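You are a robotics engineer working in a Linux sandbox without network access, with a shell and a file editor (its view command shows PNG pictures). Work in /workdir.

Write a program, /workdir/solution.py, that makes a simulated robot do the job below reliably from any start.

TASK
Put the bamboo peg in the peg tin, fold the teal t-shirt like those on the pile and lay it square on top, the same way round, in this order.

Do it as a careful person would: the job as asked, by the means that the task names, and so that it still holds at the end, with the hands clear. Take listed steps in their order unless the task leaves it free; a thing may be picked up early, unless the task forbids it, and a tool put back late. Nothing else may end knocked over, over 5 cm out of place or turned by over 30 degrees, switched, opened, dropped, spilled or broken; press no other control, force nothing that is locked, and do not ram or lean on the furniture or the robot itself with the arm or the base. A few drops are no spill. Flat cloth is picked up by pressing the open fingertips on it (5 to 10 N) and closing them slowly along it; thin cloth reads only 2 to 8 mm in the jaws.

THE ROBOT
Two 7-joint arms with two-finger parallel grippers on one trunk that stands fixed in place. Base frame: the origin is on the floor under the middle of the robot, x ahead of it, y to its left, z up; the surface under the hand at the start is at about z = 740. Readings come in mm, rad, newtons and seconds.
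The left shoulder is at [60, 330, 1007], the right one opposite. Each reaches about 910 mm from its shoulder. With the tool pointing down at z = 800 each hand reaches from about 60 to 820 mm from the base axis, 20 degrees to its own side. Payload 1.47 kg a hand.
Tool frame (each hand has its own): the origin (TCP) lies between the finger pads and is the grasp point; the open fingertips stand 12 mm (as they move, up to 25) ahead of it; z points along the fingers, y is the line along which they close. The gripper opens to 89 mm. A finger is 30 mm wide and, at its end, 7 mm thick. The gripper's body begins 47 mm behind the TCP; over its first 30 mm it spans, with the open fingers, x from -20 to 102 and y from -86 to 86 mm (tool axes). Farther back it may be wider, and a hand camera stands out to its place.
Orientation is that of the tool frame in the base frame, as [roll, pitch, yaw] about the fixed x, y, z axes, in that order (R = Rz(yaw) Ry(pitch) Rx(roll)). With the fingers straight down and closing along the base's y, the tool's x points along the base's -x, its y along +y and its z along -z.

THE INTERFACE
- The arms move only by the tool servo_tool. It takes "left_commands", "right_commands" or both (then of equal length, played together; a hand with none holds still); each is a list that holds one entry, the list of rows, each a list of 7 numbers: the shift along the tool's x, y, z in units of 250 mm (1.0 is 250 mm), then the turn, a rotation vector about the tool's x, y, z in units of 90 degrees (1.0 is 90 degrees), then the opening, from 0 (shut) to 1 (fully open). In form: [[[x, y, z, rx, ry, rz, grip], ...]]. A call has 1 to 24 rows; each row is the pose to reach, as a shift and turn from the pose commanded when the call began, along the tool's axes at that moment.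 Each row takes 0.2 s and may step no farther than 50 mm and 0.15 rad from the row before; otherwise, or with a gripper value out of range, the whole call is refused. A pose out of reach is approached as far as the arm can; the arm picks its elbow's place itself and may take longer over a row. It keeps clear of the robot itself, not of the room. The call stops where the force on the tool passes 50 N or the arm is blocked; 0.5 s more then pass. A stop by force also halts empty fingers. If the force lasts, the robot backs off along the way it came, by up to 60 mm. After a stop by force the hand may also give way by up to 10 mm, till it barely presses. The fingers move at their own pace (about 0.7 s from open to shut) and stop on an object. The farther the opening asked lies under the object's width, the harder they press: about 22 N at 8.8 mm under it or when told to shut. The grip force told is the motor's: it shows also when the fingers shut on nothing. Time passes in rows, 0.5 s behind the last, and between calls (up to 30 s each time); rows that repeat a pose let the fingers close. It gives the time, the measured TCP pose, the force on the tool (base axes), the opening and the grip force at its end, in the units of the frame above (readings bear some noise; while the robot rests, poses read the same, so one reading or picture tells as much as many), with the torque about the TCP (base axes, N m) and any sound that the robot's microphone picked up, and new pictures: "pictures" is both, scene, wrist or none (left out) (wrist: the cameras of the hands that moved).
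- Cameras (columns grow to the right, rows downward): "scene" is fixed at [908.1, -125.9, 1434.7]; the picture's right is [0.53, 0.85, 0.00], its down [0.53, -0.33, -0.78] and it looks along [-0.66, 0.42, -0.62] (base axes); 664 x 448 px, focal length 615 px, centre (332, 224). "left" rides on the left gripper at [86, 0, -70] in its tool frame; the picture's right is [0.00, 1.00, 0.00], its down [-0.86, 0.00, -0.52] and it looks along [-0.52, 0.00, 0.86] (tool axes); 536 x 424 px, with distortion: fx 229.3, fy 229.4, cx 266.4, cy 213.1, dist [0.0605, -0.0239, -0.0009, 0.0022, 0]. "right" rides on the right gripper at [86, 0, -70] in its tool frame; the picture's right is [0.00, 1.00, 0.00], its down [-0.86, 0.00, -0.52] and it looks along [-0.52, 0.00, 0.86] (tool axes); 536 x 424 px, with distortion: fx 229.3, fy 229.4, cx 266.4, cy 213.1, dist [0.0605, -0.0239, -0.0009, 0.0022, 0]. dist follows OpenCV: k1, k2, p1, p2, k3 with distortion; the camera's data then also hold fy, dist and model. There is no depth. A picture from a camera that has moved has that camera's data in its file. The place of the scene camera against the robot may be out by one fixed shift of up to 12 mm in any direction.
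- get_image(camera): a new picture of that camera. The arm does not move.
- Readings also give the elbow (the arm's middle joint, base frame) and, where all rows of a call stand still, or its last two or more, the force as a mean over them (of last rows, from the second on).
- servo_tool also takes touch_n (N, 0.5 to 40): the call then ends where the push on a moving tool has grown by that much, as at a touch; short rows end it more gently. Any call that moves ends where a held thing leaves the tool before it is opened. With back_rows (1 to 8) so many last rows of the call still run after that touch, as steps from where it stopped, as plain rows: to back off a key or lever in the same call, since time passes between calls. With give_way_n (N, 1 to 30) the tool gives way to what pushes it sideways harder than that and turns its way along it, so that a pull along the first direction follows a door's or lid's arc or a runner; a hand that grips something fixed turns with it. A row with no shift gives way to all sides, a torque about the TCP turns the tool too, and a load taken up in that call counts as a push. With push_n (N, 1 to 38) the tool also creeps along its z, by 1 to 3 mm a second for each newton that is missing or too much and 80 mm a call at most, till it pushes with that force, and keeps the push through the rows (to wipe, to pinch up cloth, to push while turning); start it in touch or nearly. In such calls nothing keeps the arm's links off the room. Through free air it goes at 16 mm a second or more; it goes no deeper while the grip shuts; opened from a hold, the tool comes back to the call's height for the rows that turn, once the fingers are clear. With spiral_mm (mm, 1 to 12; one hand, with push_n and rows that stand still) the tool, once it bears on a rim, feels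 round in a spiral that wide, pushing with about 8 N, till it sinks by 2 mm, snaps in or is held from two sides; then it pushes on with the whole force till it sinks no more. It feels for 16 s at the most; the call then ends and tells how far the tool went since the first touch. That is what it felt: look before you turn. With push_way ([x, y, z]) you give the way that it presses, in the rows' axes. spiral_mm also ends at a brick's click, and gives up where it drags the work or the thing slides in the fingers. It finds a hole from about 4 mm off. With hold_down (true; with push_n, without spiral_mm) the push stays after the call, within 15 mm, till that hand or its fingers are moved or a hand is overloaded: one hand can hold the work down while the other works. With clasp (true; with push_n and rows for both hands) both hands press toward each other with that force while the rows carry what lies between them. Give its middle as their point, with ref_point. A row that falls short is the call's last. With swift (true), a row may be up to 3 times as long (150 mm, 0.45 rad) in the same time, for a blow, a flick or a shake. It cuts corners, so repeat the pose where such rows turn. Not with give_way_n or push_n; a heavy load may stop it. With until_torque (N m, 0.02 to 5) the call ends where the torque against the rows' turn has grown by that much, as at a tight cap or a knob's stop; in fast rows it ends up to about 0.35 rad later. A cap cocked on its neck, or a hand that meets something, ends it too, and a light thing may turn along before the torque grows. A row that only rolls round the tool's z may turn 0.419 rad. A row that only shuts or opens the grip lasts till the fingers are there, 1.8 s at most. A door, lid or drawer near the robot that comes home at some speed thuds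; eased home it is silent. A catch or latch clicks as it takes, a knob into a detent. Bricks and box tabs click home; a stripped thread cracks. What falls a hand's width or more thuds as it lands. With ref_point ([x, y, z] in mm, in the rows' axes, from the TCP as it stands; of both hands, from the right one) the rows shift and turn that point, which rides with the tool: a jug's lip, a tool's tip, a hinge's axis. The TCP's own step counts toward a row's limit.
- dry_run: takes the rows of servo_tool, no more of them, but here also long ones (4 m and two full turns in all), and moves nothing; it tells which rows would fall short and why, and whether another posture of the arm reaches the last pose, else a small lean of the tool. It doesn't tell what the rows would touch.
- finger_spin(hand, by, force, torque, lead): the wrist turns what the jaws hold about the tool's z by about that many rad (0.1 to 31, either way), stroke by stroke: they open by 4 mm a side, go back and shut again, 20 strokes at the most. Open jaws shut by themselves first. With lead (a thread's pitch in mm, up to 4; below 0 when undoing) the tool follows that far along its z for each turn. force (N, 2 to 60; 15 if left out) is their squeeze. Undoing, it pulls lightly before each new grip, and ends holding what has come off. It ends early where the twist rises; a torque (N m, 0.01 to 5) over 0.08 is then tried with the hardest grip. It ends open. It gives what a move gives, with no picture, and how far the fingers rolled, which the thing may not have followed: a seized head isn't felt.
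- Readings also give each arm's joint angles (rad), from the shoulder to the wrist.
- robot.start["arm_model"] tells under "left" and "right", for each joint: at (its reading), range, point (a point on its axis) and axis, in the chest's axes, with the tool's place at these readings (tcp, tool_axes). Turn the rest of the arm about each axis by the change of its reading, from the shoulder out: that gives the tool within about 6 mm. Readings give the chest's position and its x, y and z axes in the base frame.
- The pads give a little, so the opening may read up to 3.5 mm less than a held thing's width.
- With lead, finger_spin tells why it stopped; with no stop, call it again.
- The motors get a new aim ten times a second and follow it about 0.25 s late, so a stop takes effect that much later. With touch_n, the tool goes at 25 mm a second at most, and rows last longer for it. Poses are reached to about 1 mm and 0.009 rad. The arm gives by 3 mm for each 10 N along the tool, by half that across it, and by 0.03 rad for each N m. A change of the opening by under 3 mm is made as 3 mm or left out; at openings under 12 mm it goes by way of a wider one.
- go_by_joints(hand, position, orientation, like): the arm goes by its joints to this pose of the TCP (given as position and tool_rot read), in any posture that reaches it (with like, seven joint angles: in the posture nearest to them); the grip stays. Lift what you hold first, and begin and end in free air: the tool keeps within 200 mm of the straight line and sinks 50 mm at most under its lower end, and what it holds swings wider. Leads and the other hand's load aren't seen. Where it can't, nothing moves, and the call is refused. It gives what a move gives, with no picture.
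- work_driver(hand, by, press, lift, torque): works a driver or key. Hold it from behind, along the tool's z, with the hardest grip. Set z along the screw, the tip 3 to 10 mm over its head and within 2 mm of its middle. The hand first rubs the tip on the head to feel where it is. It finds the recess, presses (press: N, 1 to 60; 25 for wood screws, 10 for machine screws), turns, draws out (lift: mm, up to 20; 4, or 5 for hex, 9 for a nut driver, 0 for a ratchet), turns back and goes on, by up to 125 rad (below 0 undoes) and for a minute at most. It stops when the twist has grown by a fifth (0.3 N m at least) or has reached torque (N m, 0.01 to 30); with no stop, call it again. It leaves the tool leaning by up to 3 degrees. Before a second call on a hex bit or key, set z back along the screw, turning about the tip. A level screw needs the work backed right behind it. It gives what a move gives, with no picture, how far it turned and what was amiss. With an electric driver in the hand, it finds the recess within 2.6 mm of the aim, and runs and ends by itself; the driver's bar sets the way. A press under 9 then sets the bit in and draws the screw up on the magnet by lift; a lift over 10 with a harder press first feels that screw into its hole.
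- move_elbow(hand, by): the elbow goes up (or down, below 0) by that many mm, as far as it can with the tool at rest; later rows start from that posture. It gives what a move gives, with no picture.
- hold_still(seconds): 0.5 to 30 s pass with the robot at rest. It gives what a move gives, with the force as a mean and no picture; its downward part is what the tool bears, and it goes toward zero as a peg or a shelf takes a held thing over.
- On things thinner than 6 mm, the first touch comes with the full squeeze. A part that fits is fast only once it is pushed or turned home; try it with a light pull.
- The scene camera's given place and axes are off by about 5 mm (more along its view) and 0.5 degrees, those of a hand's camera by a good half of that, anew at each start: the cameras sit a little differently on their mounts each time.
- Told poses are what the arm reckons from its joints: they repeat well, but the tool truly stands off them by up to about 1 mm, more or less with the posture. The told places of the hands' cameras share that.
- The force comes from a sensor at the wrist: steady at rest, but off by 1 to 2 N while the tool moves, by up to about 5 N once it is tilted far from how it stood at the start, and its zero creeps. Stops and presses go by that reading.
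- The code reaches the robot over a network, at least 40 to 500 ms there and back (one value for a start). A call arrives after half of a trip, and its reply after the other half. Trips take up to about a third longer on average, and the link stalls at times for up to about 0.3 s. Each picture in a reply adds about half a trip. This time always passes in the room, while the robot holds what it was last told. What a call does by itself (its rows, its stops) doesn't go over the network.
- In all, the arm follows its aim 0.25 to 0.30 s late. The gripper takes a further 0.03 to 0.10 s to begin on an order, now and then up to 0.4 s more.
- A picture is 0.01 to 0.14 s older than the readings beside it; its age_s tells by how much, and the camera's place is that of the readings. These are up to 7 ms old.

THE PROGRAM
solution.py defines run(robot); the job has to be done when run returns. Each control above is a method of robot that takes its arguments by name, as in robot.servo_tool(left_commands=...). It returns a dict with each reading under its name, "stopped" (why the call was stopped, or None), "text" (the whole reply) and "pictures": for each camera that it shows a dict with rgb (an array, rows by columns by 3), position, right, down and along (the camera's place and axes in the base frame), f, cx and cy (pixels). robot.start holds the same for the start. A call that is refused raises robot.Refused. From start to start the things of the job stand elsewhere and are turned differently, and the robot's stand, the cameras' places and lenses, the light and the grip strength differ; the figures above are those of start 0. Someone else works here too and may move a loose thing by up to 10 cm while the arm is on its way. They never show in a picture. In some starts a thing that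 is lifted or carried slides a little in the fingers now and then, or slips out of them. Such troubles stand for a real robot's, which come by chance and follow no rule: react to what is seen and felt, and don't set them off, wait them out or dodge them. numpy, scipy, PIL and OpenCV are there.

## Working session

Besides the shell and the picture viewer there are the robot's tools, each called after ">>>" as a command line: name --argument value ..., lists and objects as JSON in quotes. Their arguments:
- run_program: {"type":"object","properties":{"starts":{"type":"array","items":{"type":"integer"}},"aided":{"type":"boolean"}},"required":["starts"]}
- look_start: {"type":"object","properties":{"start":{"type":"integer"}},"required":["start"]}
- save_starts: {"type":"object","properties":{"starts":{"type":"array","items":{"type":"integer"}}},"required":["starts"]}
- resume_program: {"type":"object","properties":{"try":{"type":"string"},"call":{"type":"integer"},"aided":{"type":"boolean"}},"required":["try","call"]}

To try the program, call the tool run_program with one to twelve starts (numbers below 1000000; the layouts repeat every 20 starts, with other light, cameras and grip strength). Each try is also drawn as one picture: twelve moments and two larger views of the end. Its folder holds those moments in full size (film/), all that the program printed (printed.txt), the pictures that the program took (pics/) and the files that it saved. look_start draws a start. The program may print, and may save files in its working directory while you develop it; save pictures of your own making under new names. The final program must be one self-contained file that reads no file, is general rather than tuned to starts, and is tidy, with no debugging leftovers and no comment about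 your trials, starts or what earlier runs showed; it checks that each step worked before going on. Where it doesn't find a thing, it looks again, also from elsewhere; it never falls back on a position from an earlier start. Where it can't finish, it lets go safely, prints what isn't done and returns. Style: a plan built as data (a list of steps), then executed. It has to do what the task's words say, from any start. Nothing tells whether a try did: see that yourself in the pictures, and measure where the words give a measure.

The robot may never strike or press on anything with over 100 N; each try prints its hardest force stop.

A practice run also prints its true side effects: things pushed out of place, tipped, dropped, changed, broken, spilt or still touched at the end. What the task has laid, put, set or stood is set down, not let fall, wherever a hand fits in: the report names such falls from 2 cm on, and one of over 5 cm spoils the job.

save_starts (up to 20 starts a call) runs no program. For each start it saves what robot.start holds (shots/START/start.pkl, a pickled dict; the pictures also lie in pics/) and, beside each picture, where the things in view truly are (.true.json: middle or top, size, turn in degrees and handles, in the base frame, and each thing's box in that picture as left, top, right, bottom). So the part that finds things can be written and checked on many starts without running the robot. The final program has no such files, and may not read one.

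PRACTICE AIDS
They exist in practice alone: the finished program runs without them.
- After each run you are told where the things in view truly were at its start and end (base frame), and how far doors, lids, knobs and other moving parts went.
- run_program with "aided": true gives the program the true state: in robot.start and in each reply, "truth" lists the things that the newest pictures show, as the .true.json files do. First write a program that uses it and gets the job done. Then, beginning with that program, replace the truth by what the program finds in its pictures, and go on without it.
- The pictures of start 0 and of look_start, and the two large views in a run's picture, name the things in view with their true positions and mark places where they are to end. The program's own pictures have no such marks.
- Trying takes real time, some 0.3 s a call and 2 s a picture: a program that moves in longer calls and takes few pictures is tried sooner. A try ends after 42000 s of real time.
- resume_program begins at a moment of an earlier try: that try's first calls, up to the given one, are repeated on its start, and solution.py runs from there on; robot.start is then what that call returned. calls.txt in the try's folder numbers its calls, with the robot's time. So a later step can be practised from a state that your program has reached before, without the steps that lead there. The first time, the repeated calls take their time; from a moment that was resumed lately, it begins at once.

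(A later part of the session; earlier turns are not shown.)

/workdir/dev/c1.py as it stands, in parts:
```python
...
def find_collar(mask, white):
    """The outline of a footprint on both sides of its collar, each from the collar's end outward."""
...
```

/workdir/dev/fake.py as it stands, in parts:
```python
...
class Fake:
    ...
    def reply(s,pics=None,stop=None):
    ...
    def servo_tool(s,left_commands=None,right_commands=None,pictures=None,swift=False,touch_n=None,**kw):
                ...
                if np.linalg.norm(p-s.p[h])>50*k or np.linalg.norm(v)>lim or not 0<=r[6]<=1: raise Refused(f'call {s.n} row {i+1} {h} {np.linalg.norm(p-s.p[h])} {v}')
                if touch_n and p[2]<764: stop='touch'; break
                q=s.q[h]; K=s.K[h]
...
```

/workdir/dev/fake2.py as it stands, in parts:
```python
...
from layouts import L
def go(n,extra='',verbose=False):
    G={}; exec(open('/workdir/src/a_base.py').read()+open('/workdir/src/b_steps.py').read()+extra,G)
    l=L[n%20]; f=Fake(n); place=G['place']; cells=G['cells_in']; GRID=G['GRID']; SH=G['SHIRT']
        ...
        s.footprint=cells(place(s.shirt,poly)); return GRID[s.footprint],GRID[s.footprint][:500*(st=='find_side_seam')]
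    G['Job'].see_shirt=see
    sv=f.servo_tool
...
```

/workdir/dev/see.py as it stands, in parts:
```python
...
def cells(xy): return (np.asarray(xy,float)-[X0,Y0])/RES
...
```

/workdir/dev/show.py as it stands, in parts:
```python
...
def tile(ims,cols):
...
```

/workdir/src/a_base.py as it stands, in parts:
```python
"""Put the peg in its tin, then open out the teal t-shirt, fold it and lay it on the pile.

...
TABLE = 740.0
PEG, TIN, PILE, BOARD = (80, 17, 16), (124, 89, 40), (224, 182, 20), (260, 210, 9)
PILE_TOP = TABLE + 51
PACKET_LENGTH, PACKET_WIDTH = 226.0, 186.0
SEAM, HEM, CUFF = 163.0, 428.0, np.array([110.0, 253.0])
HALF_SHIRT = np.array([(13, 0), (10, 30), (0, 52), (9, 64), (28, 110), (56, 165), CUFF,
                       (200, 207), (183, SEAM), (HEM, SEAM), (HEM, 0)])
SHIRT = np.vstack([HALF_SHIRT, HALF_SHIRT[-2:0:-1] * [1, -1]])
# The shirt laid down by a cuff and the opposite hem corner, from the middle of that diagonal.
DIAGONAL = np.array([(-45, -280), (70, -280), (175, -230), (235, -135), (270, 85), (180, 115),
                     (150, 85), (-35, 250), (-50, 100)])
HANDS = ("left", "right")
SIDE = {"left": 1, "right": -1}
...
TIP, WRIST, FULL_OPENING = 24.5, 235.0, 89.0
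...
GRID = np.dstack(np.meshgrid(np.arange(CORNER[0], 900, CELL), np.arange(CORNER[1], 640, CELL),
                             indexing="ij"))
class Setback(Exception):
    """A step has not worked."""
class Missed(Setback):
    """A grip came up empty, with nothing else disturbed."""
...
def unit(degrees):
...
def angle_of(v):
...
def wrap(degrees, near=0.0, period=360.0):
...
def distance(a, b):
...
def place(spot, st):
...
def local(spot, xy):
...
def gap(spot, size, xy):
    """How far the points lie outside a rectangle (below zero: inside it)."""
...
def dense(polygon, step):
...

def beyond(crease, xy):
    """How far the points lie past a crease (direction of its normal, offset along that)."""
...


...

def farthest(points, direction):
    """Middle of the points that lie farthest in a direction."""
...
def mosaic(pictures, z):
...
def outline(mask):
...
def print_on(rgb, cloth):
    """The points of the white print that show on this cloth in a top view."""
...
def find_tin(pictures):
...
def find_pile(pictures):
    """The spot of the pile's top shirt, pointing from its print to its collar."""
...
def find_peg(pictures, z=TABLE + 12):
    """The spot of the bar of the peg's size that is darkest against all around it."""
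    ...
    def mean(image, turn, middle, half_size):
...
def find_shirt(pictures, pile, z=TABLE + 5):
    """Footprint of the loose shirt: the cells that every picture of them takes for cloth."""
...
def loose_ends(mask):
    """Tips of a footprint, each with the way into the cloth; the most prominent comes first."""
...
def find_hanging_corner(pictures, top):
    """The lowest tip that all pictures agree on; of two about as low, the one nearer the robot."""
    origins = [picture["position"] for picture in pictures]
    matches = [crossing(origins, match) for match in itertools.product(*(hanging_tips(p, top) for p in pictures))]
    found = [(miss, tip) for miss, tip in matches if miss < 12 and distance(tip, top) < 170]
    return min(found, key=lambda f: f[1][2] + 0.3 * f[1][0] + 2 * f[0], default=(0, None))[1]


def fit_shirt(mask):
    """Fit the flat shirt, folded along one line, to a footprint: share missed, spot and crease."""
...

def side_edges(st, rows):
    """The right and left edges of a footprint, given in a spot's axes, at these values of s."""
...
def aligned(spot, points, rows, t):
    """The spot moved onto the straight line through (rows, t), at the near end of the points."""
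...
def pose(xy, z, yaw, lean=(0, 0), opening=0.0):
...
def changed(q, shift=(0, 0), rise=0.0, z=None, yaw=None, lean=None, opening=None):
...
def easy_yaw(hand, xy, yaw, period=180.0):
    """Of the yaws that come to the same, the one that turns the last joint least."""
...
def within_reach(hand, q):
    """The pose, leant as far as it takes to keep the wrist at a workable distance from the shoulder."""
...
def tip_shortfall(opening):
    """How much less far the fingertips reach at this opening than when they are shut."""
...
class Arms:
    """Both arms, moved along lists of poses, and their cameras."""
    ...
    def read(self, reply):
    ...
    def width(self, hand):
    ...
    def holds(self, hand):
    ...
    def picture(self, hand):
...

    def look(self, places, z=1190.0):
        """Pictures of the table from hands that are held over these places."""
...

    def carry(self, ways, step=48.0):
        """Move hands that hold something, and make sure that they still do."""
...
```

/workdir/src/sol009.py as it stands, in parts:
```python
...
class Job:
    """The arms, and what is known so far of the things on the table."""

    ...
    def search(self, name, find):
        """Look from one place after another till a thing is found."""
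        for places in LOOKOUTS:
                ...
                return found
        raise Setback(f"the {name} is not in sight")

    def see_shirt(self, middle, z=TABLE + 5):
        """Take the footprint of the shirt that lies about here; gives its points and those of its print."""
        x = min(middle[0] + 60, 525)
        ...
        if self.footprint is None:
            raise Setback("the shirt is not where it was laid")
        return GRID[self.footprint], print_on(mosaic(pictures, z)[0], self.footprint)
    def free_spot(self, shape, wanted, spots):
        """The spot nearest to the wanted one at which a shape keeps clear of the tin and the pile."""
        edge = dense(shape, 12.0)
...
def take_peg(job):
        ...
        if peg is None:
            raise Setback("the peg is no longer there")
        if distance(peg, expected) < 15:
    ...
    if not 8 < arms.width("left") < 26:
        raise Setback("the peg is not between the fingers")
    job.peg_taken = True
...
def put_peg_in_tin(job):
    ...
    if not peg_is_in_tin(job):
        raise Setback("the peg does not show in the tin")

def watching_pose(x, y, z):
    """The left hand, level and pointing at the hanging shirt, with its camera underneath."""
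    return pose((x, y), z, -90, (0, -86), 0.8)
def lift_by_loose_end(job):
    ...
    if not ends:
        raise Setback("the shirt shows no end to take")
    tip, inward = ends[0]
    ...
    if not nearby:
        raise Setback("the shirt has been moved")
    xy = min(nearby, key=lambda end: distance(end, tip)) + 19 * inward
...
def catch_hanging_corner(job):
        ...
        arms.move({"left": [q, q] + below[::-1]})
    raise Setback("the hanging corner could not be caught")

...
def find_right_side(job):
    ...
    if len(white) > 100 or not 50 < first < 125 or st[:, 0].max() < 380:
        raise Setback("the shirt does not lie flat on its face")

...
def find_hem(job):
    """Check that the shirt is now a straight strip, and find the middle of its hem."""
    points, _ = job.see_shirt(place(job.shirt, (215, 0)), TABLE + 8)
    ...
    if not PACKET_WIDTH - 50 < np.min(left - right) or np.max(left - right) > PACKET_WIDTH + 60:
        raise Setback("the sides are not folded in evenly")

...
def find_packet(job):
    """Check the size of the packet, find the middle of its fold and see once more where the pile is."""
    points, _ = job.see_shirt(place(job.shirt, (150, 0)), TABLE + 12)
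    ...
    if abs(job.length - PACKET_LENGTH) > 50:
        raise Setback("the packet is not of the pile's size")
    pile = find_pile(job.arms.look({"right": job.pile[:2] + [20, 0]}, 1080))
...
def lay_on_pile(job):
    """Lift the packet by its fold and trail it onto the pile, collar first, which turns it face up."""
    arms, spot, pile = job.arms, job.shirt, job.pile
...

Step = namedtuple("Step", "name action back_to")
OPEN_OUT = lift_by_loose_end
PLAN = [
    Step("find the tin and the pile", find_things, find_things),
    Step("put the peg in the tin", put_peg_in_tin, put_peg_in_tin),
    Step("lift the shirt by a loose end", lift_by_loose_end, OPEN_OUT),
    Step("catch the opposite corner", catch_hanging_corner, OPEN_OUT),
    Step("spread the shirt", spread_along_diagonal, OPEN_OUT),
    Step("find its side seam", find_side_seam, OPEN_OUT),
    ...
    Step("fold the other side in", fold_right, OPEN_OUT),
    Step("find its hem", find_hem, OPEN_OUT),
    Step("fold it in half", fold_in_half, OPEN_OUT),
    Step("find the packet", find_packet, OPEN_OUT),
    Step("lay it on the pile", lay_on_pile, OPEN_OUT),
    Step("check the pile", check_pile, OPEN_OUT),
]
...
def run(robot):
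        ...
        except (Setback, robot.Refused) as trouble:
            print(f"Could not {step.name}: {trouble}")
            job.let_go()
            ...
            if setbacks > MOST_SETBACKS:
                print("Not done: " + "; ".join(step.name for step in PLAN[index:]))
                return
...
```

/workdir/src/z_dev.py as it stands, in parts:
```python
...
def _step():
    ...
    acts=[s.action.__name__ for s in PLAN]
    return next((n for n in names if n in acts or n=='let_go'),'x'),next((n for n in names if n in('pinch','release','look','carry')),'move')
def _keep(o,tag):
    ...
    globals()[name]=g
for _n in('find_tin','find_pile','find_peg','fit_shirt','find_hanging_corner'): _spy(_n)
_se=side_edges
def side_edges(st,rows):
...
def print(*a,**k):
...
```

View /workdir/v/a.jpg

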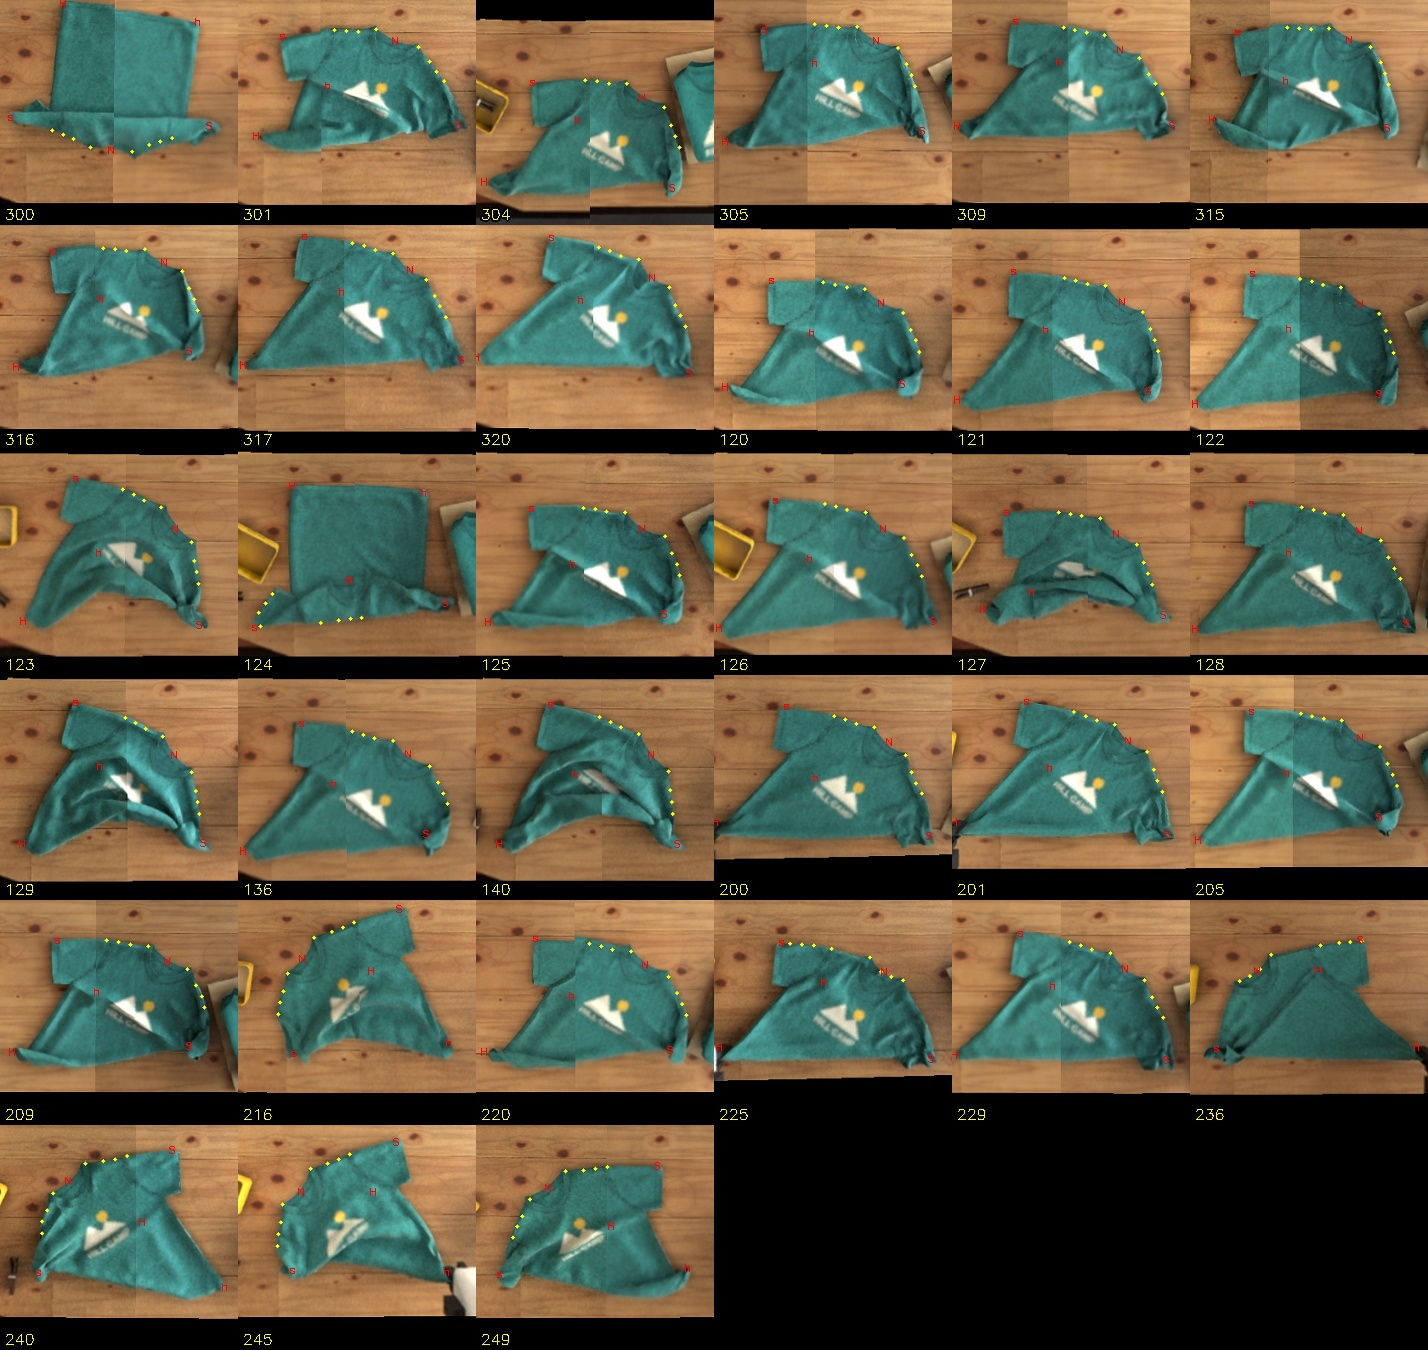

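```bash
cd /workdir; cp src/a_base.py src/a_base_009.bak; cp src/b_steps.py src/b_steps_009.bak
python3 - <<'E'
import re
s=open('src/a_base.py').read()
a=s.index('def fit_shirt'); b=s.index('def side_edges')
s=s[:a]+'''def find_collar(mask, chest):
    """The notch in a footprint that lies above the chest: its spot, and the outline on both sides of it."""
    edge, found = dense(outline(mask), 2.0), []
    hull = np.sort(cv2.convexHull(edge.astype(np.float32), returnPoints=False)[:, 0])
    for first, last in zip(hull, np.roll(hull, -1)):
        loop, count = np.roll(edge, -first, axis=0), (last - first) % len(edge)
        chord = loop[count] - loop[0]
        spot = np.r_[loop[0] + chord / 2, angle_of(chord) + 90]
        spot[2] += 180 * (local(spot, edge.mean(0))[0] < 0)
        depth, miss = local(spot, loop[:count + 1])[:, 0].max(), distance(place(spot, (158, 0)), chest)
        if 70 < np.linalg.norm(chord) < 130 and depth > 6 and miss < 70:
            sides = sorted([loop[::-1], loop[count:]], key=lambda side: local(spot, side[0])[1])
            found.append((miss - 8 * min(depth, 10), spot, sides))
    return min(found, key=lambda f: f[0], default=(0, None, None))[1:]


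'''+s[b:]
a=s.index('def beyond'); b=s.index('def farthest')
s=s[:a]+s[b:]
s=s.replace('''    """The lowest tip that all pictures agree on; of two about as low, the one nearer the robot."""''','''    """The lowest tip that all pictures agree on; of two about as low, the one that swings out more."""''')
s=s.replace('''if miss < 12 and distance(tip, top) < 170]
    return min(found, key=lambda f: f[1][2] + 0.3 * f[1][0] + 2 * f[0], default=(0, None))[1]''','''if miss < 8 and distance(tip, top) < 170]
    return min(found, key=lambda f: f[1][2] - 0.3 * distance(f[1], top) + 3 * f[0], default=(0, None))[1]''')
a=s.index('    def look(self'); b=s.index('    def carry(self')
s=s[:a]+'''    def hover(self, places, z):
        """Hold hands over these places, fingers down and cameras ahead."""
        goals = {hand: within_reach(hand, pose(xy, z, -180, opening=float(not self.holds(hand))))
                 for hand, xy in places.items()}
        try:
            self.move({hand: [changed(self.pose[hand], z=max(self.pose[hand][2], 860)), q] for hand, q in goals.items()})
        except Setback:
            pass
        for hand, q in goals.items():
            if np.linalg.norm((self.pose[hand] - q)[:4]) > 20 or abs(self.reply[hand + "_joint angles"][2]) > 0.8:
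                self.by_joints(hand, q)

    def look(self, places, z=1190.0):
        self.hover(places, z)
        return [self.picture(hand) for hand in places]

    def feel_down(self, goals, force):
        """Lower the hands gently; gives how far above their goals a touch has stopped them."""
        if self.move({hand: [q] for hand, q in goals.items()}, step=12, touch_n=force):
            return 0.0
        return min(self.pose[hand][2] - q[2] for hand, q in goals.items())

    def pinch(self, grips):
        """Press the open fingertips on cloth and close them along it.

        For each hand: its open pose at the table, and the way to the finger that is to stay put.
        """
        self.move({hand: [changed(self.pose[hand], z=max(self.pose[hand][2], 860), opening=q[6]),
                          changed(q, z=860), changed(q, rise=62)] for hand, (q, _) in grips.items()})
        if self.feel_down({hand: changed(q, rise=6) for hand, (q, _) in grips.items()}, 10) > 14:
            raise Setback("something is in the way of the fingers")
        ways = {}
        for hand, (q, anchor) in grips.items():
            travel = np.asarray(anchor, float) * q[6] * 42
            q = changed(q, z=max(q[2], self.pose[hand][2] - 9))
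            ways[hand] = [changed(q, rise=-tip_shortfall(q[6]))] * 2
            ways[hand] += [changed(q, travel * (1 - left), -tip_shortfall(q[6] * left), opening=q[6] * max(left - 0.25, 0))
                           for left in (1, 0.75, 0.5, 0.25, 0, 0)]
        self.move(ways)
        if not all(map(self.holds, grips)):
            raise Missed("the fingers have shut on nothing")

'''+s[b:]
open('src/a_base.py','w').write(s)
E
cat > src/b_steps.py <<'E'
# ---------------------------------------------------------------- the job

LOOKOUTS = [{"left": (470, 330), "right": (470, -230)}, {"left": (540, 150), "right": (520, -420)},
            {"left": (390, 380), "right": (420, 0)}]
HANGING_FROM = np.array([430.0, -10.0, 1470.0])
NIP = 0.45  # opening with which flat cloth is pinched
TAB = 19.0  # how far from the middle of that opening the cloth leaves the shut fingers
FROM_COLLAR = 60.0
IRON = False
FLAP_APEX, FLAP_EXTRA, FLAP_SWEEP = (1.0, 12), 12.0, 12.0
HALF_APEX = 0.42
PACKET_NIP, PACKET_BITE, PACKET_SPREAD = 0.6, 38.0, 55.0


class Job:
    """The arms, and what is known so far of the things on the table."""

    def __init__(self, robot):
        self.arms = Arms(robot)
        self.tin = self.pile = self.shirt = self.footprint = self.resting_place = None
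        self.grips, self.span, self.peg_taken = {}, 0.0, False

    def search(self, name, find):
        """Look from one place after another till a thing is found."""
        for places in LOOKOUTS:
            found = find(self.arms.look(places, 1170))
            if found is not None:
                return found
        raise Setback(f"the {name} is not in sight")

    def see_shirt(self, middle, z=TABLE + 5):
        """Take the footprint of the shirt that lies about here; gives its points and those of its print."""
        x = min(middle[0] + 60, 525)
        pictures = self.arms.look({"left": (x, np.clip(middle[1] + 150, 150, 340)),
                                   "right": (x, min(middle[1] - 150, -100))})
        self.footprint = find_shirt(pictures, self.pile, z)
        if self.footprint is None:
            raise Setback("the shirt is not where it was laid")
        return GRID[self.footprint], print_on(mosaic(pictures, z)[0], self.footprint)

    def free_spot(self, shape, wanted, spots):
        """The spot nearest to the wanted one at which a shape keeps clear of the tin and the pile."""
        edge = dense(shape, 14.0)
        area = np.vstack([edge + share * (edge.mean(0) - edge) for share in (0, 0.25, 0.5, 0.75)])

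        def cost(spot):
            points = place(spot, area)
            crowding = (2 * max(35 - gap(self.tin, TIN, points).min(), 0) ** 2
                        + max(25 - gap(self.pile, BOARD, points).min(), 0) ** 2)
            return crowding + abs(spot - wanted) @ [2, 0.5, 8]

        return min((np.array(spot, float) for spot in itertools.product(*spots)), key=cost)

    def let_go(self):
        """Set down whatever is held, open the fingers and lift the hands clear."""
        arms = self.arms
        bearer = max(filter(arms.holds, HANDS), key=lambda hand: arms.pose[hand][2], default=None)
        for hand in sorted(HANDS, key=lambda hand: hand == bearer):
            if hand == bearer:
                q = arms.pose[hand]
                above = pose(self.resting_place, max(q[2], 860), easy_yaw(hand, self.resting_place, q[3], 90))
                arms.move({hand: [changed(q, z=above[2]), above, changed(above, z=TABLE + 70)]})
                arms.feel_down({hand: changed(above, z=TABLE + 4)}, 4)
            arms.move({hand: [changed(arms.pose[hand], opening=0.35)] * 2})
            arms.hover({hand: LOOKOUTS[0][hand]}, 1170)


def find_things(job):
    for hand, xy in LOOKOUTS[0].items():
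        job.arms.by_joints(hand, pose(xy, 1170, -180))
    job.tin, job.pile = job.search("tin", find_tin), job.search("pile", find_pile)


def take_peg(job):
    arms, peg = job.arms, job.search("peg", find_peg)
    for _ in range(4):
        arms.move({"left": [pose(peg, TABLE + 130, easy_yaw("left", peg, peg[2]), opening=0.6)]})
        expected, peg = peg, find_peg([arms.picture("left")])
        if peg is None:
            raise Setback("the peg is no longer there")
        if distance(peg, expected) < 15:
            break
    q = pose(peg, TABLE + 3, wrap(peg[2], arms.pose["left"][3], 180), opening=0.4)
    arms.move({"left": [changed(q, rise=90), changed(q, rise=50)]})
    if arms.feel_down({"left": q}, 5) > 5:
        raise Setback("something is in the way of the fingers")
    arms.move({"left": [changed(q, opening=0)] * 2})
    job.resting_place = peg
    if not 8 < arms.width("left") < 26:
        raise Setback("the peg is not between the fingers")
    job.peg_taken = True
    arms.carry({"left": [changed(q, rise=50, opening=0)]})


def lower_peg_into_tin(job):
    arms = job.arms
    for _ in range(4):
        expected = job.tin
        arms.carry({"left": [pose(expected, TABLE + 53, easy_yaw("left", expected, expected[2]))]})
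        job.tin = find_tin([arms.picture("left")])
        if job.tin is None:
            job.tin = job.search("tin", find_tin)
        elif distance(job.tin, expected) < 20:
            break
    q = pose(job.tin, TABLE + 53, wrap(job.tin[2], arms.pose["left"][3], 180))
    arms.carry({"left": [q]})
    if arms.feel_down({"left": changed(q, z=TABLE + 4)}, 4) > 15:
        raise Setback("the peg does not go down into the tin")
    q = changed(arms.pose["left"], opening=0.34)
    arms.move({"left": [q, q, changed(q, z=TABLE + 60)]})


def peg_is_in_tin(job):
    arms = job.arms
    q = pose(job.tin, TABLE + 160, easy_yaw("left", job.tin, job.tin[2]), opening=1.0)
    arms.move({"left": [changed(arms.pose["left"], z=q[2]), q]})
    peg = find_peg([arms.picture("left")], TABLE + 16)
    return peg is not None and gap(job.tin, TIN, peg[:2]) < -10


def put_peg_in_tin(job):
    if job.peg_taken and peg_is_in_tin(job):
        return
    take_peg(job)
    lower_peg_into_tin(job)
    if not peg_is_in_tin(job):
        raise Setback("the peg does not show in the tin")


def watching_pose(x, y, z):
    """The left hand, level and pointing at the hanging shirt, with its camera underneath."""
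    return pose((x, y), z, -90, (0, -86), 0.8)


def lift_by_loose_end(job):
    arms, top = job.arms, HANGING_FROM
    job.resting_place = np.array([400, (job.tin[1] + job.pile[1]) / 2 + 30])
    ends = loose_ends(job.search("shirt", lambda pictures: find_shirt(pictures, job.pile)))
    if not ends:
        raise Setback("the shirt shows no end to take")
    tip, inward = ends[0]
    yaw = easy_yaw("right", tip, angle_of(inward), 360)
    arms.move({"left": [pose((430, 330), 1100, -135, opening=1.0), watching_pose(350, 270, 1020)],
               "right": [pose(tip, 950, yaw, opening=1.0)]})
    close_up = find_shirt([arms.picture("right")], job.pile)
    nearby = [end for end, _ in loose_ends(close_up) if distance(end, tip) < 25] if close_up is not None else []
    if not nearby:
        raise Setback("the shirt has been moved")
    xy = min(nearby, key=lambda end: distance(end, tip)) + 19 * inward
    arms.pinch({"right": (pose(xy, TABLE, yaw, opening=0.55), (0, 0))})
    turn = -90 - yaw
    arms.carry({"right": [pose(xy, 980, yaw), pose(top, 1200, yaw + 0.4 * turn, (0, 15)),
                          pose(top, 1380, yaw + 0.95 * turn, (0, 50))] + [pose(top, top[2], -90, (0, 80))] * 7})


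def catch_hanging_corner(job):
    arms, top = job.arms, HANGING_FROM
    for back, z in ((0, 1020), (30, 980), (60, 1040)):
        pictures = []
        for x in (335, 525, 430):
            arms.move({"left": [watching_pose(x, 230 + back, z)]})
            pictures.append(arms.picture("left"))
        corner = find_hanging_corner(pictures, top)
        if corner is None:
            continue
        held = corner + 12 * (top - corner) / np.linalg.norm(top - corner)
        q = pose(held - [0, 15, 0], held[2] - 4, -90, (0, -75), 0.8)
        below = [changed(q, (0, 170), -45), changed(q, rise=-50), changed(q, rise=-25), q]
        arms.move({"left": below + [changed(q, rise=0.3 * i, opening=0.8 * (i < 2)) for i in range(1, 6)]})
        if arms.holds("left"):
            job.span = np.linalg.norm(top - held)
            return
        arms.move({"left": [q, q] + below[::-1]})
    raise Setback("the hanging corner could not be caught")


def spread_along_diagonal(job):
    arms = job.arms
    spot = job.free_spot(DIAGONAL, (370, 50, 0), (range(270, 411, 20), range(-60, 260, 10), range(-20, 21, 5)))
    start = dict(arms.pose)
    middle = (start["left"][:3] + start["right"][:3]) / 2
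    ways = {hand: [] for hand in HANDS}
    for hand, slant in (("left", -12), ("right", 40)):
        side = SIDE[hand]
        for share in (0.25, 0.5, 0.75, 1):
            up, across = unit(90 * share)
            p = middle + (np.r_[place(spot, (130, 0)), 1150] - middle) * share - [0, 0, 50 * up * across]
            p += side * (job.span - 25) / 2 * np.r_[across * unit(spot[2] + 90), -up]
            ways[hand].append(pose(p, p[2], -90 + spot[2] * share, (0, start[hand][5] * (1 - share) + slant * share)))
        for s, z, slant in ((295, 1070, 28), (290, 980, 20), (155, 838, 10), (0, 762, 5)):
            lean = unit(spot[2] + 90) * slant * (-0.4 if side > 0 else 1)
            ways[hand].append(pose(place(spot, (s, side * (job.span / 2 - 3))), z, -90 + spot[2], lean))
    arms.carry(ways)
    arms.release({hand: unit(spot[2] + 90) * 14 * SIDE[hand] for hand in HANDS}, NIP)
    job.shirt = spot


def find_shoulders(job):
    """Check that the print and the collar have come into view, and choose grips beside the collar."""
    _, white = job.see_shirt(place(job.shirt, (115, 0)))
    collar, sides = find_collar(job.footprint, white.mean(0)) if len(white) > 150 else (None, None)
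    if collar is None or abs(wrap(collar[2] - 180)) > 75:
        raise Setback("the shirt has not come open face up")
    job.grips = {hand: side[int(FROM_COLLAR / 2)] + 5 * unit(collar[2]) for hand, side in zip(HANDS, sides)}
    job.collar = collar


def lay_face_down(job):
    """Hang the shirt by its shoulders and trail it toward the robot, which lays it out on its face."""
    arms, facing = job.arms, wrap(job.collar[2] - 180)
    spot = job.free_spot(DROOPING, (235, 10, 0), (range(215, 256, 10), range(-60, 260, 8), range(-8, 13, 4)))
    arms.pinch({hand: (pose(xy, TABLE - 0.5, facing - 180 + 90 * SIDE[hand], opening=NIP), -unit(facing))
                for hand, xy in job.grips.items()})
    left, right = (arms.pose[hand][:2] for hand in HANDS)
    half, start = distance(left, right) / 2 + 2, np.r_[(left + right) / 2, angle_of(left - right) - 90]
    held = 24 + 0.42 * FROM_COLLAR
    hanging = HEM - held + 15

    def station(at, height, slant):
        return {hand: pose(place(at, (0, SIDE[hand] * half)), TABLE + height, at[2] - 180 + 90 * SIDE[hand],
                           slant * unit(at[2])) for hand in HANDS}

    def along(s):
        return np.r_[place(spot, (held + s, 0)), spot[2]]

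    def follow(stations):
        arms.carry({hand: [each[hand] for each in stations] for hand in HANDS})

    over, top = along(250), hanging + 45
    follow([station(start, 120, 0), station(0.7 * start + 0.3 * over, 300, 5), station(0.3 * start + 0.7 * over, top, 15)]
           + [station(along(445), top, 32)] * 4)
    follow([station(along(s), height, slant) for s, height, slant in
            ((435, hanging + 10, 32), (385, hanging - 25, 28), (300, hanging - 85, 24), (170, 200, 18), (70, 85, 12), (0, 10, 8))])
    inward = (half - 68) * unit(spot[2] + 90) * IRON
    arms.release({hand: -(28 + 20 * IRON) * unit(spot[2]) - SIDE[hand] * inward for hand in HANDS})
    job.shirt = spot


def find_outline(job):
    """Check that the shirt lies flat on its face, and take its middle line."""
    points, white = job.see_shirt(place(job.shirt, (215, 0)))
    collar, _ = find_collar(job.footprint, place(job.shirt, (158, 0)))
    st = local(job.shirt, points)
    right, left = side_edges(st, np.linspace(260, 370, 8))
    neck = place(job.shirt, (0, 0)) if collar is None else collar[:2]
    job.shirt = np.r_[neck, angle_of(place(job.shirt, (315, np.mean(left + right) / 2)) - neck)]
    job.points = points
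    if len(white) > 100 or np.mean(left - right) < 2 * SEAM - 70:
        raise Setback("the shirt does not lie flat on its face")


def flap_way(spot, side, s, t, yaw):
    """The arc on which a hand takes the cloth that it holds at (s, t) over to the shirt's back."""
    middle = PACKET_WIDTH / 2 + FLAP_EXTRA / 2
    radius, outward = t - middle, side * unit(spot[2] + 90)
    way = []
    for turn in np.linspace(24, 180, 11):
        out, up = unit(turn)
        height = 5 + (FLAP_APEX[0] * radius + FLAP_APEX[1]) * up + turn / 22
        way.append(pose(place(spot, (s, side * (middle + radius * out))), TABLE + height, yaw,
                        -outward * out * (10 if out > 0 else 28)))
    return way


def fold_side(job, hem_hand):
    """Fold one side onto the back: its own hand takes the hem corner, the other hand the sleeve."""
    arms, spot, side = job.arms, job.shirt, SIDE[hem_hand]
    st = local(spot, job.points) * [1, side]
    sleeve = np.array([110, side_edges(st, [100, 110, 120])[1].mean() - 7])
    grips = {hand: farthest(st, unit(45)) - [16, 4] if hand == hem_hand else sleeve for hand in HANDS}
    yaw, inward = spot[2] - 180, -side * unit(spot[2] + 90)
    arms.pinch({hand: (pose(place(spot, at * [1, side]), TABLE - 0.5, yaw, opening=NIP), inward) for hand, at in grips.items()})
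    arms.carry({hand: flap_way(spot, side, s, t - TAB, yaw) for hand, (s, t) in grips.items()})
    arms.release({hand: FLAP_SWEEP * inward for hand in HANDS})


def fold_left_side(job):
    fold_side(job, "left")


def check_left_side(job):
    job.points, _ = job.see_shirt(place(job.shirt, (215, 0)))
    right, left = side_edges(local(job.shirt, job.points), np.linspace(60, 380, 24))
    if left.max() > PACKET_WIDTH / 2 + 90:
        raise Setback("the side has not stayed folded")


def fold_right_side(job):
    fold_side(job, "right")


def find_hem(job):
    """Check that the shirt is now a straight strip, and find the middle of its hem."""
    points, _ = job.see_shirt(place(job.shirt, (215, 0)), TABLE + 8)
    st = local(job.shirt, points)
    rows = np.linspace(st[:, 0].min() + 45, st[:, 0].max() - 20, 24)
    right, left = side_edges(st, rows)
    job.shirt = aligned(job.shirt, points, rows[:16], (left + right)[:16] / 2)
    st = local(job.shirt, points)
    end = np.percentile(st[:, 0], 99.3)
    job.hem = np.array([end, side_edges(st, [end - 35, end - 20]).mean()])
    if np.max(left - right) > PACKET_WIDTH + 90:
        raise Setback("the sides are not folded in evenly")


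def fold_in_half(job):
    arms, spot, (end, middle) = job.arms, job.shirt, job.hem
    along, across = unit(spot[2]), unit(spot[2] + 90)
    yaws = {hand: spot[2] - 180 + 80 * SIDE[hand] for hand in HANDS}
    arms.pinch({hand: (pose(place(spot, (end - 8, middle + 58 * SIDE[hand])), TABLE + 2, yaws[hand],
                            -10 * SIDE[hand] * across, 0.5), -along) for hand in HANDS})
    start, stop = end - 29, 2 * (PACKET_LENGTH + 6) - end + 29
    ways = {hand: [] for hand in HANDS}
    for hand, turn in itertools.product(HANDS, np.linspace(15, 180, 12)):
        share = (1 - unit(turn)[0]) / 2
        xy = place(spot, (start + (stop - start) * share, middle * (1 - share) + 58 * SIDE[hand]))
        z = TABLE + 4 + 24 * share + HALF_APEX * (start - stop) * unit(turn)[1]
        ways[hand].append(pose(xy, z, yaws[hand], 6 * share * along - 10 * SIDE[hand] * across))
    arms.carry(ways)
    arms.release({hand: -28 * along for hand in HANDS})


def find_packet(job):
    """Check the size of the packet, find the middle of its fold and see once more where the pile is."""
    points, _ = job.see_shirt(place(job.shirt, (150, 0)), TABLE + 12)
    st = local(job.shirt, points)
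    near, far = st[:, 0].min(), np.percentile(st[:, 0], 99)
    job.fold, job.length = np.array([far, side_edges(st, [far - 50, far - 35, far - 20]).mean()]), far - near
    if abs(job.length - PACKET_LENGTH) > 60:
        raise Setback("the packet is not of the pile's size")
    pile = find_pile(job.arms.look({"right": job.pile[:2] + [20, 0]}, 1080))
    job.pile = job.search("pile", find_pile) if pile is None else pile


def lay_on_pile(job):
    """Lift the packet by its fold and trail it onto the pile, collar first, which turns it face up."""
    arms, spot, pile = job.arms, job.shirt, job.pile

    def holding(at, s, t, z, slant=0, opening=0.0):
        return {hand: pose(place(at, (s, t + SIDE[hand] * PACKET_SPREAD)), z, at[2] - 180 + 80 * SIDE[hand],
                           slant * unit(at[2]) - 10 * SIDE[hand] * unit(at[2] + 90), opening) for hand in HANDS}

    def follow(stations):
        arms.carry({hand: [each[hand] for each in stations] for hand in HANDS}, 35)

    far, middle = job.fold
    grips = holding(spot, far + PACKET_NIP * FULL_OPENING / 2 - PACKET_BITE, middle, TABLE + 5, -8, PACKET_NIP)
    arms.pinch({hand: (q, -unit(spot[2])) for hand, q in grips.items()})
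    hanging = job.length - PACKET_BITE + 15
    high, end = PILE_TOP + hanging + 20, PACKET_BITE - 20 - job.length / 2 - 5
    follow([holding(spot, far - PACKET_BITE - hanging * (1 - share), middle, z) for share, z in
            ((0.85, TABLE + 0.5 * hanging), (0.5, TABLE + 0.87 * hanging), (0.2, TABLE + hanging), (0.2, high))])
    follow([holding(pile, end + hanging + 40, 0, high)] * 4)
    stations = []
    for laid, slope, slack in ((0.05, 90, 28), (0.27, 80, 22), (0.52, 65, 14), (0.77, 45, 4), (1, 0, 0)):
        out, up = unit(slope) * hanging * (1 - laid)
        stations.append(holding(pile, end + slack + hanging * (1 - laid) - out, 0, PILE_TOP + up + 14 * laid, 20 * laid))
    follow(stations)
    arms.release({hand: -30 * unit(pile[2]) for hand in HANDS}, 0.5)


def check_pile(job):
    job.arms.look({"left": (470, 200), "right": job.pile[:2] + [20, 0]}, 1080)


Step = namedtuple("Step", "name action back_to")
OPEN_OUT = lift_by_loose_end
PLAN = [
    Step("find the tin and the pile", find_things, find_things),
    Step("put the peg in the tin", put_peg_in_tin, put_peg_in_tin),
    Step("lift the shirt by a loose end", lift_by_loose_end, OPEN_OUT),
    Step("catch the opposite corner", catch_hanging_corner, OPEN_OUT),
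    Step("spread the shirt", spread_along_diagonal, OPEN_OUT),
    Step("find its shoulders", find_shoulders, OPEN_OUT),
    Step("lay it on its face", lay_face_down, OPEN_OUT),
    Step("find its outline", find_outline, OPEN_OUT),
    Step("fold the left side in", fold_left_side, OPEN_OUT),
    Step("check that fold", check_left_side, OPEN_OUT),
    Step("fold the right side in", fold_right_side, OPEN_OUT),
    Step("find its hem", find_hem, OPEN_OUT),
    Step("fold it in half", fold_in_half, OPEN_OUT),
    Step("find the packet", find_packet, OPEN_OUT),
    Step("lay it on the pile", lay_on_pile, OPEN_OUT),
    Step("check the pile", check_pile, OPEN_OUT),
]
MOST_SETBACKS = 8


def run(robot):
    job, actions, index, setbacks = Job(robot), [step.action for step in PLAN], 0, 0
    while index < len(PLAN):
        step = PLAN[index]
        try:
            step.action(job)
            index += 1
        except (Setback, robot.Refused) as trouble:
            print(f"Could not {step.name}: {trouble}")
            job.let_go()
            setbacks += 1
            if setbacks > MOST_SETBACKS:
                print("Not done: " + "; ".join(step.name for step in PLAN[index:]))
                return
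            measured_before = isinstance(trouble, Missed) and step.action is not OPEN_OUT
            index = index - 1 if measured_before else actions.index(step.back_to)
E
python3 - <<'E'
s=open('/workdir/src/a_base.py').read()
s=s.replace('''SHIRT = np.vstack([HALF_SHIRT, HALF_SHIRT[-2:0:-1] * [1, -1]])
''','''SHIRT = np.vstack([HALF_SHIRT, HALF_SHIRT[-2:0:-1] * [1, -1]])
DROOPING = np.c_[SHIRT[:, 0], SHIRT[:, 1].clip(-205, 205)]
''')
open('/workdir/src/a_base.py','w').write(s)
s=open('/workdir/dev/fake2.py').read()
a=s.index("        poly={"); b=s.index("    G['Job'].see_shirt")
s=s[:a]+'''        DR=G['DROOPING']
        poly={'find_shoulders':D,'find_outline':DR,'check_left_side':np.c_[DR[:,0],np.minimum(DR[:,1],93)],'find_hem':np.c_[SH[:,0],SH[:,1].clip(-93,93)],'find_packet':np.c_[SH[:,0].clip(0,226),SH[:,1].clip(-93,93)]}.get(st)
        s.footprint=cells(place(s.shirt,poly)); return GRID[s.footprint],np.tile(place(s.shirt,CHEST),(500*(st=='find_shoulders'),1))
'''+s[b:]
s=s.replace("def go(n","CHEST=(75,-90)\ndef go(n")
open('/workdir/dev/fake2.py','w').write(s)
s=open('/workdir/dev/fake.py').read()
s=s.replace("if touch_n and p[2]<764: stop='touch'; break","pass")
open('/workdir/dev/fake.py','w').write(s)
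s=open('/workdir/src/z_dev.py').read()
s=s.replace("'fit_shirt',","")
s=s.replace("_se=side_edges","_fc=find_collar\ndef find_collar(*a):\n    r=_fc(*a); log('      collar',r[0]); return r\n_se=side_edges")
s=s.replace("in('pinch','release','look','carry')","in('feel_down','pinch','release','look','carry')")
open('/workdir/src/z_dev.py','w').write(s)
E
python3 dev/fake2.py 0v 2>&1 | cut -c1-170
```

```text
start 0
     3 find_things left [ 470.  330. 1194.] j7 0.0 0.0 j4 1.54 j6 1.75 1.75
     3 find_things right [ 470. -230. 1194.] j7 0.24 0.24 j4 1.49 j6 1.75 1.75
     4 find_things left [ 470.  330. 1194.] j7 0.0 0.0 j4 1.54 j6 1.75 1.75
     4 find_things right [ 470. -230. 1194.] j7 0.24 0.24 j4 1.49 j6 1.75 1.75
     5 put_peg_in_tin left [ 470.  330. 1194.] j7 0.0 0.0 j4 1.54 j6 1.75 1.75
     5 put_peg_in_tin right [ 470. -230. 1194.] j7 0.24 0.24 j4 1.49 j6 1.75 1.75
     6 put_peg_in_tin left [325. 359. 894.] j7 -0.13 -0.02 j4 2.82 j6 0.97 1.62
     7 put_peg_in_tin left [327. 359. 817.] j7 -0.14 -0.13 j4 2.87 j6 0.7 0.85
     8 put_peg_in_tin left [326. 359. 767.] j7 -0.15 -0.14 j4 2.92 j6 0.45 0.65
     9 put_peg_in_tin left [326. 359. 767.] j7 -0.15 -0.15 j4 2.92 j6 0.45 0.45
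     10 put_peg_in_tin left [327. 359. 817.] j7 -0.15 -0.15 j4 2.9 j6 0.58 0.7
     11 put_peg_in_tin left [519. 447. 818.] j7 -0.05 0.87 j4 2.81 j6 0.65 0.69
     12 put_peg_in_tin left [519. 447. 818.] j7 0.87 0.87 j4 2.22 j6 0.69 0.69
     13 put_peg_in_tin left [519. 447. 768.] j7 0.88 0.88 j4 2.23 j6 0.56 0.66
     14 put_peg_in_tin left [519. 447. 824.] j7 0.88 0.88 j4 2.23 j6 0.56 0.71
     15 put_peg_in_tin left [519. 447. 924.] j7 0.88 0.88 j4 2.18 j6 0.8 0.98
     16 lift_by_loose_end left [ 470.  330. 1194.] j7 -0.01 0.88 j4 2.1 j6 0.98 1.75
     16 lift_by_loose_end right [ 470. -230. 1194.] j7 0.24 0.24 j4 1.49 j6 1.75 1.75
     17 lift_by_loose_end left [ 350.  294. 1022.] j7 0.08 0.76 j4 2.47 j6 1.54 1.94
     17 lift_by_loose_end right [453.   1. 974.] j7 0.43 1.92 j4 1.85 j6 1.15 1.68
     18 lift_by_loose_end right [446.  19. 826.] j7 1.9 1.94 j4 2.02 j6 0.77 1.15
     19 lift_by_loose_end right [446.  19. 770.] j7 1.94 1.94 j4 2.04 j6 0.64 0.75
     20 lift_by_loose_end right [446.  19. 764.] j7 1.93 1.93 j4 2.04 j6 0.62 0.63
     21 lift_by_loose_end right [ 430.  -27. 1368.] j7 -0.64 1.93 j4 2.03 j6 0.74 1.67
     22 lift_by_loose_end right [ 430.  -34. 1474.] j7 -1.21 -0.77 j4 1.4 j6 1.45 1.67
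     23 catch_hanging_corner left [ 335.  254. 1022.] j7 0.63 0.63 j4 2.6 j6 1.88 1.88
     24 catch_hanging_corner left [ 525.  254. 1022.] j7 0.65 0.77 j4 2.46 j6 1.81 1.86
     25 catch_hanging_corner left [ 430.  254. 1022.] j7 0.68 0.72 j4 2.32 j6 1.82 1.84
     26 catch_hanging_corner left [ 391.   23. 1004.] j7 0.63 0.82 j4 2.62 j6 1.21 1.74
   spot [370.  80.   0.] tin 138.0 board 31.0
     27 spread_along_diagonal left [409. 314. 805.] j7 0.9 1.53 j4 2.68 j6 0.55 1.69
     27 spread_along_diagonal right [ 409. -156.  805.] j7 -1.58 -1.23 j4 2.57 j6 0.52 1.72
     28 spread_along_diagonal left [370. 314. 786.] j7 1.54 1.54 j4 2.82 j6 0.47 0.47
     28 spread_along_diagonal right [ 370. -155.  786.] j7 -1.24 -1.24 j4 2.69 j6 0.43 0.43
     29 spread_along_diagonal left [370. 328. 866.] j7 1.51 1.53 j4 2.82 j6 0.47 0.8
     29 spread_along_diagonal right [ 370. -169.  866.] j7 -1.27 -1.22 j4 2.71 j6 0.43 0.73
     30 find_shoulders left [ 525.  230. 1214.] j7 0.21 1.53 j4 2.72 j6 0.87 1.86
     30 find_shoulders right [ 525. -100. 1214.] j7 -1.21 0.47 j4 2.63 j6 0.8 1.95
   spot [235.  12.   0.] tin 183.0 board 47.0
     31 lay_face_down left [597.   3. 826.] j7 0.21 1.46 j4 1.54 j6 0.97 1.86
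     31 lay_face_down right [ 466. -157.  826.] j7 0.47 2.63 j4 2.33 j6 0.68 1.95
     32 lay_face_down left [597.   3. 770.] j7 1.46 1.46 j4 1.51 j6 0.86 0.95
     32 lay_face_down right [ 466. -157.  770.] j7 2.61 2.63 j4 2.35 j6 0.52 0.65
     33 lay_face_down left [582.  14. 764.] j7 1.45 1.46 j4 1.61 j6 0.81 0.85
     33 lay_face_down right [ 452. -146.  764.] j7 2.59 2.61 j4 2.39 j6 0.49 0.5
     34 lay_face_down left [ 715.  117. 1199.] j7 1.43 1.98 j4 1.6 j6 0.88 1.47
     34 lay_face_down right [ 714.  -94. 1198.] j7 2.04 2.7 j4 2.38 j6 0.61 1.52
     35 lay_face_down left [281. 117. 774.] j7 1.99 2.59 j4 2.91 j6 0.28 1.04
     35 lay_face_down right [281. -93. 774.] j7 2.03 2.68 j4 2.84 j6 0.3 1.07
     36 lay_face_down left [253. 116. 854.] j7 2.47 2.6 j4 2.93 j6 0.28 0.71
     36 lay_face_down right [253. -93. 854.] j7 2.55 2.71 j4 2.9 j6 0.3 0.66
     37 find_outline left [ 510.  162. 1214.] j7 0.33 2.45 j4 2.83 j6 0.84 1.87
     37 find_outline right [ 510. -138. 1214.] j7 0.37 2.52 j4 2.8 j6 0.78 1.88
   close call 38 [95, 10, 11, 15] [647. 171. 826.] [346. 210. 826.]
     38 fold_left_side left [647. 171. 826.] j7 0.24 0.33 j4 1.6 j6 0.93 1.87
     38 fold_left_side right [346. 210. 826.] j7 0.37 1.11 j4 1.67 j6 0.93 1.88
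   close call 39 [136, 0, 11, 15] [647. 171. 770.] [346. 210. 770.]
     39 fold_left_side left [647. 171. 770.] j7 0.24 0.25 j4 1.62 j6 0.81 0.9
     39 fold_left_side right [346. 210. 770.] j7 1.1 1.11 j4 1.61 j6 0.82 0.91
     40 fold_left_side left [647. 152. 764.] j7 0.25 0.29 j4 1.62 j6 0.8 0.81
     40 fold_left_side right [346. 191. 764.] j7 1.07 1.1 j4 1.7 j6 0.77 0.81
   close call 41 [121, 3, 11, 15] [645.  62. 775.] [347.  21. 775.]
     41 fold_left_side left [645.  62. 775.] j7 0.15 0.71 j4 1.65 j6 0.8 1.27
     41 fold_left_side right [347.  21. 775.] j7 -0.39 1.12 j4 2.48 j6 0.28 1.09
     42 fold_left_side left [645.  50. 855.] j7 0.68 0.73 j4 1.14 j6 1.21 1.37
     42 fold_left_side right [347.   9. 855.] j7 -0.4 0.0 j4 2.54 j6 0.28 0.42
     43 check_left_side left [ 512.  163. 1214.] j7 0.35 0.67 j4 1.36 j6 1.38 1.87
     43 check_left_side right [ 512. -137. 1214.] j7 0.11 0.46 j4 2.54 j6 0.48 1.88
   close call 44 [101, 10, 15, 11] [ 347. -184.  826.] [ 649. -145.  826.]
     44 fold_right_side left [ 347. -184.  826.] j7 0.35 1.11 j4 1.76 j6 0.89 1.87
     44 fold_right_side right [ 649. -145.  826.] j7 0.29 0.39 j4 1.55 j6 0.95 1.88
   close call 45 [136, 0, 15, 11] [ 347. -184.  770.] [ 649. -145.  770.]
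     45 fold_right_side left [ 347. -184.  770.] j7 1.1 1.11 j4 1.73 j6 0.77 0.86
     45 fold_right_side right [ 649. -145.  770.] j7 0.29 0.29 j4 1.57 j6 0.83 0.92
     46 fold_right_side left [ 347. -165.  764.] j7 1.06 1.1 j4 1.81 j6 0.72 0.76
     46 fold_right_side right [ 649. -126.  764.] j7 0.29 0.33 j4 1.57 j6 0.82 0.84
   close call 47 [124, 3, 15, 11] [347.   3. 775.] [645. -36. 775.]
     47 fold_right_side left [347.   3. 775.] j7 -0.45 1.12 j4 2.53 j6 0.31 1.04
     47 fold_right_side right [645. -36. 775.] j7 0.19 0.75 j4 1.6 j6 0.81 1.25
     48 fold_right_side left [347.  15. 855.] j7 -0.46 -0.03 j4 2.6 j6 0.31 0.44
     48 fold_right_side right [645. -24. 855.] j7 0.72 0.77 j4 1.16 j6 1.15 1.3
     49 find_hem left [ 512.  163. 1214.] j7 0.08 0.41 j4 2.59 j6 0.5 1.87
     49 find_hem right [ 512. -137. 1214.] j7 0.4 0.72 j4 1.34 j6 1.32 1.88
     50 fold_in_half left [654.  75. 828.] j7 0.34 1.63 j4 1.49 j6 0.92 1.87
     50 fold_in_half right [654. -49. 828.] j7 0.4 1.67 j4 1.44 j6 0.94 1.88
     51 fold_in_half left [654.  75. 772.] j7 1.6 1.61 j4 1.49 j6 0.81 0.9
     51 fold_in_half right [654. -49. 772.] j7 1.65 1.66 j4 1.43 j6 0.83 0.92
     52 fold_in_half left [633.  75. 766.] j7 1.6 1.62 j4 1.6 j6 0.75 0.8
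     52 fold_in_half right [633. -49. 766.] j7 1.65 1.66 j4 1.55 j6 0.77 0.82
     53 fold_in_half left [300.  75. 792.] j7 1.63 2.0 j4 2.84 j6 0.21 0.85
     53 fold_in_half right [300. -49. 792.] j7 1.68 2.1 j4 2.78 j6 0.21 0.86
     54 fold_in_half left [272.  75. 872.] j7 2.0 2.13 j4 2.9 j6 0.21 0.57
     54 fold_in_half right [272. -49. 872.] j7 2.11 2.21 j4 2.83 j6 0.21 0.55
     55 find_packet left [ 446.  163. 1214.] j7 0.43 2.14 j4 2.83 j6 0.62 1.82
     55 find_packet right [ 446. -137. 1214.] j7 0.47 2.21 j4 2.77 j6 0.59 1.82
     56 find_packet right [ 408. -375. 1104.] j7 0.04 0.47 j4 2.05 j6 1.52 1.82
     57 lay_on_pile left [452.  72. 831.] j7 0.43 1.71 j4 2.18 j6 0.8 1.82
     57 lay_on_pile right [452. -46. 831.] j7 0.03 1.78 j4 2.22 j6 0.79 1.52
     58 lay_on_pile left [452.  72. 775.] j7 1.62 1.66 j4 2.2 j6 0.66 0.77
     58 lay_on_pile right [452. -46. 775.] j7 1.69 1.74 j4 2.16 j6 0.66 0.76
     59 lay_on_pile left [427.  72. 769.] j7 1.61 1.62 j4 2.29 j6 0.61 0.64
     59 lay_on_pile right [427. -46. 769.] j7 1.68 1.69 j4 2.24 j6 0.61 0.64
     60 lay_on_pile left [ 261.   72. 1036.] j7 1.68 2.12 j4 2.62 j6 0.61 1.22
     60 lay_on_pile right [ 261.  -46. 1036.] j7 1.74 2.18 j4 2.57 j6 0.61 1.19
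     61 lay_on_pile left [ 531. -361. 1025.] j7 1.63 2.1 j4 2.41 j6 0.17 1.12
     61 lay_on_pile right [ 496. -485. 1036.] j7 1.34 2.13 j4 2.45 j6 1.21 1.29
     62 lay_on_pile left [ 312. -279.  828.] j7 1.67 2.29 j4 1.79 j6 0.24 0.92
     62 lay_on_pile right [ 280. -391.  829.] j7 1.34 1.38 j4 2.85 j6 0.86 1.23
     63 lay_on_pile left [ 285. -267.  908.] j7 2.29 2.33 j4 1.87 j6 0.38 0.55
     63 lay_on_pile right [ 254. -380.  908.] j7 1.39 1.42 j4 2.83 j6 0.97 1.34
     64 check_pile left [ 470.  200. 1104.] j7 0.36 2.32 j4 2.12 j6 0.55 1.48
     64 check_pile right [ 408. -375. 1104.] j7 -0.07 1.42 j4 2.75 j6 1.34 1.51
   time 159 calls 64
```

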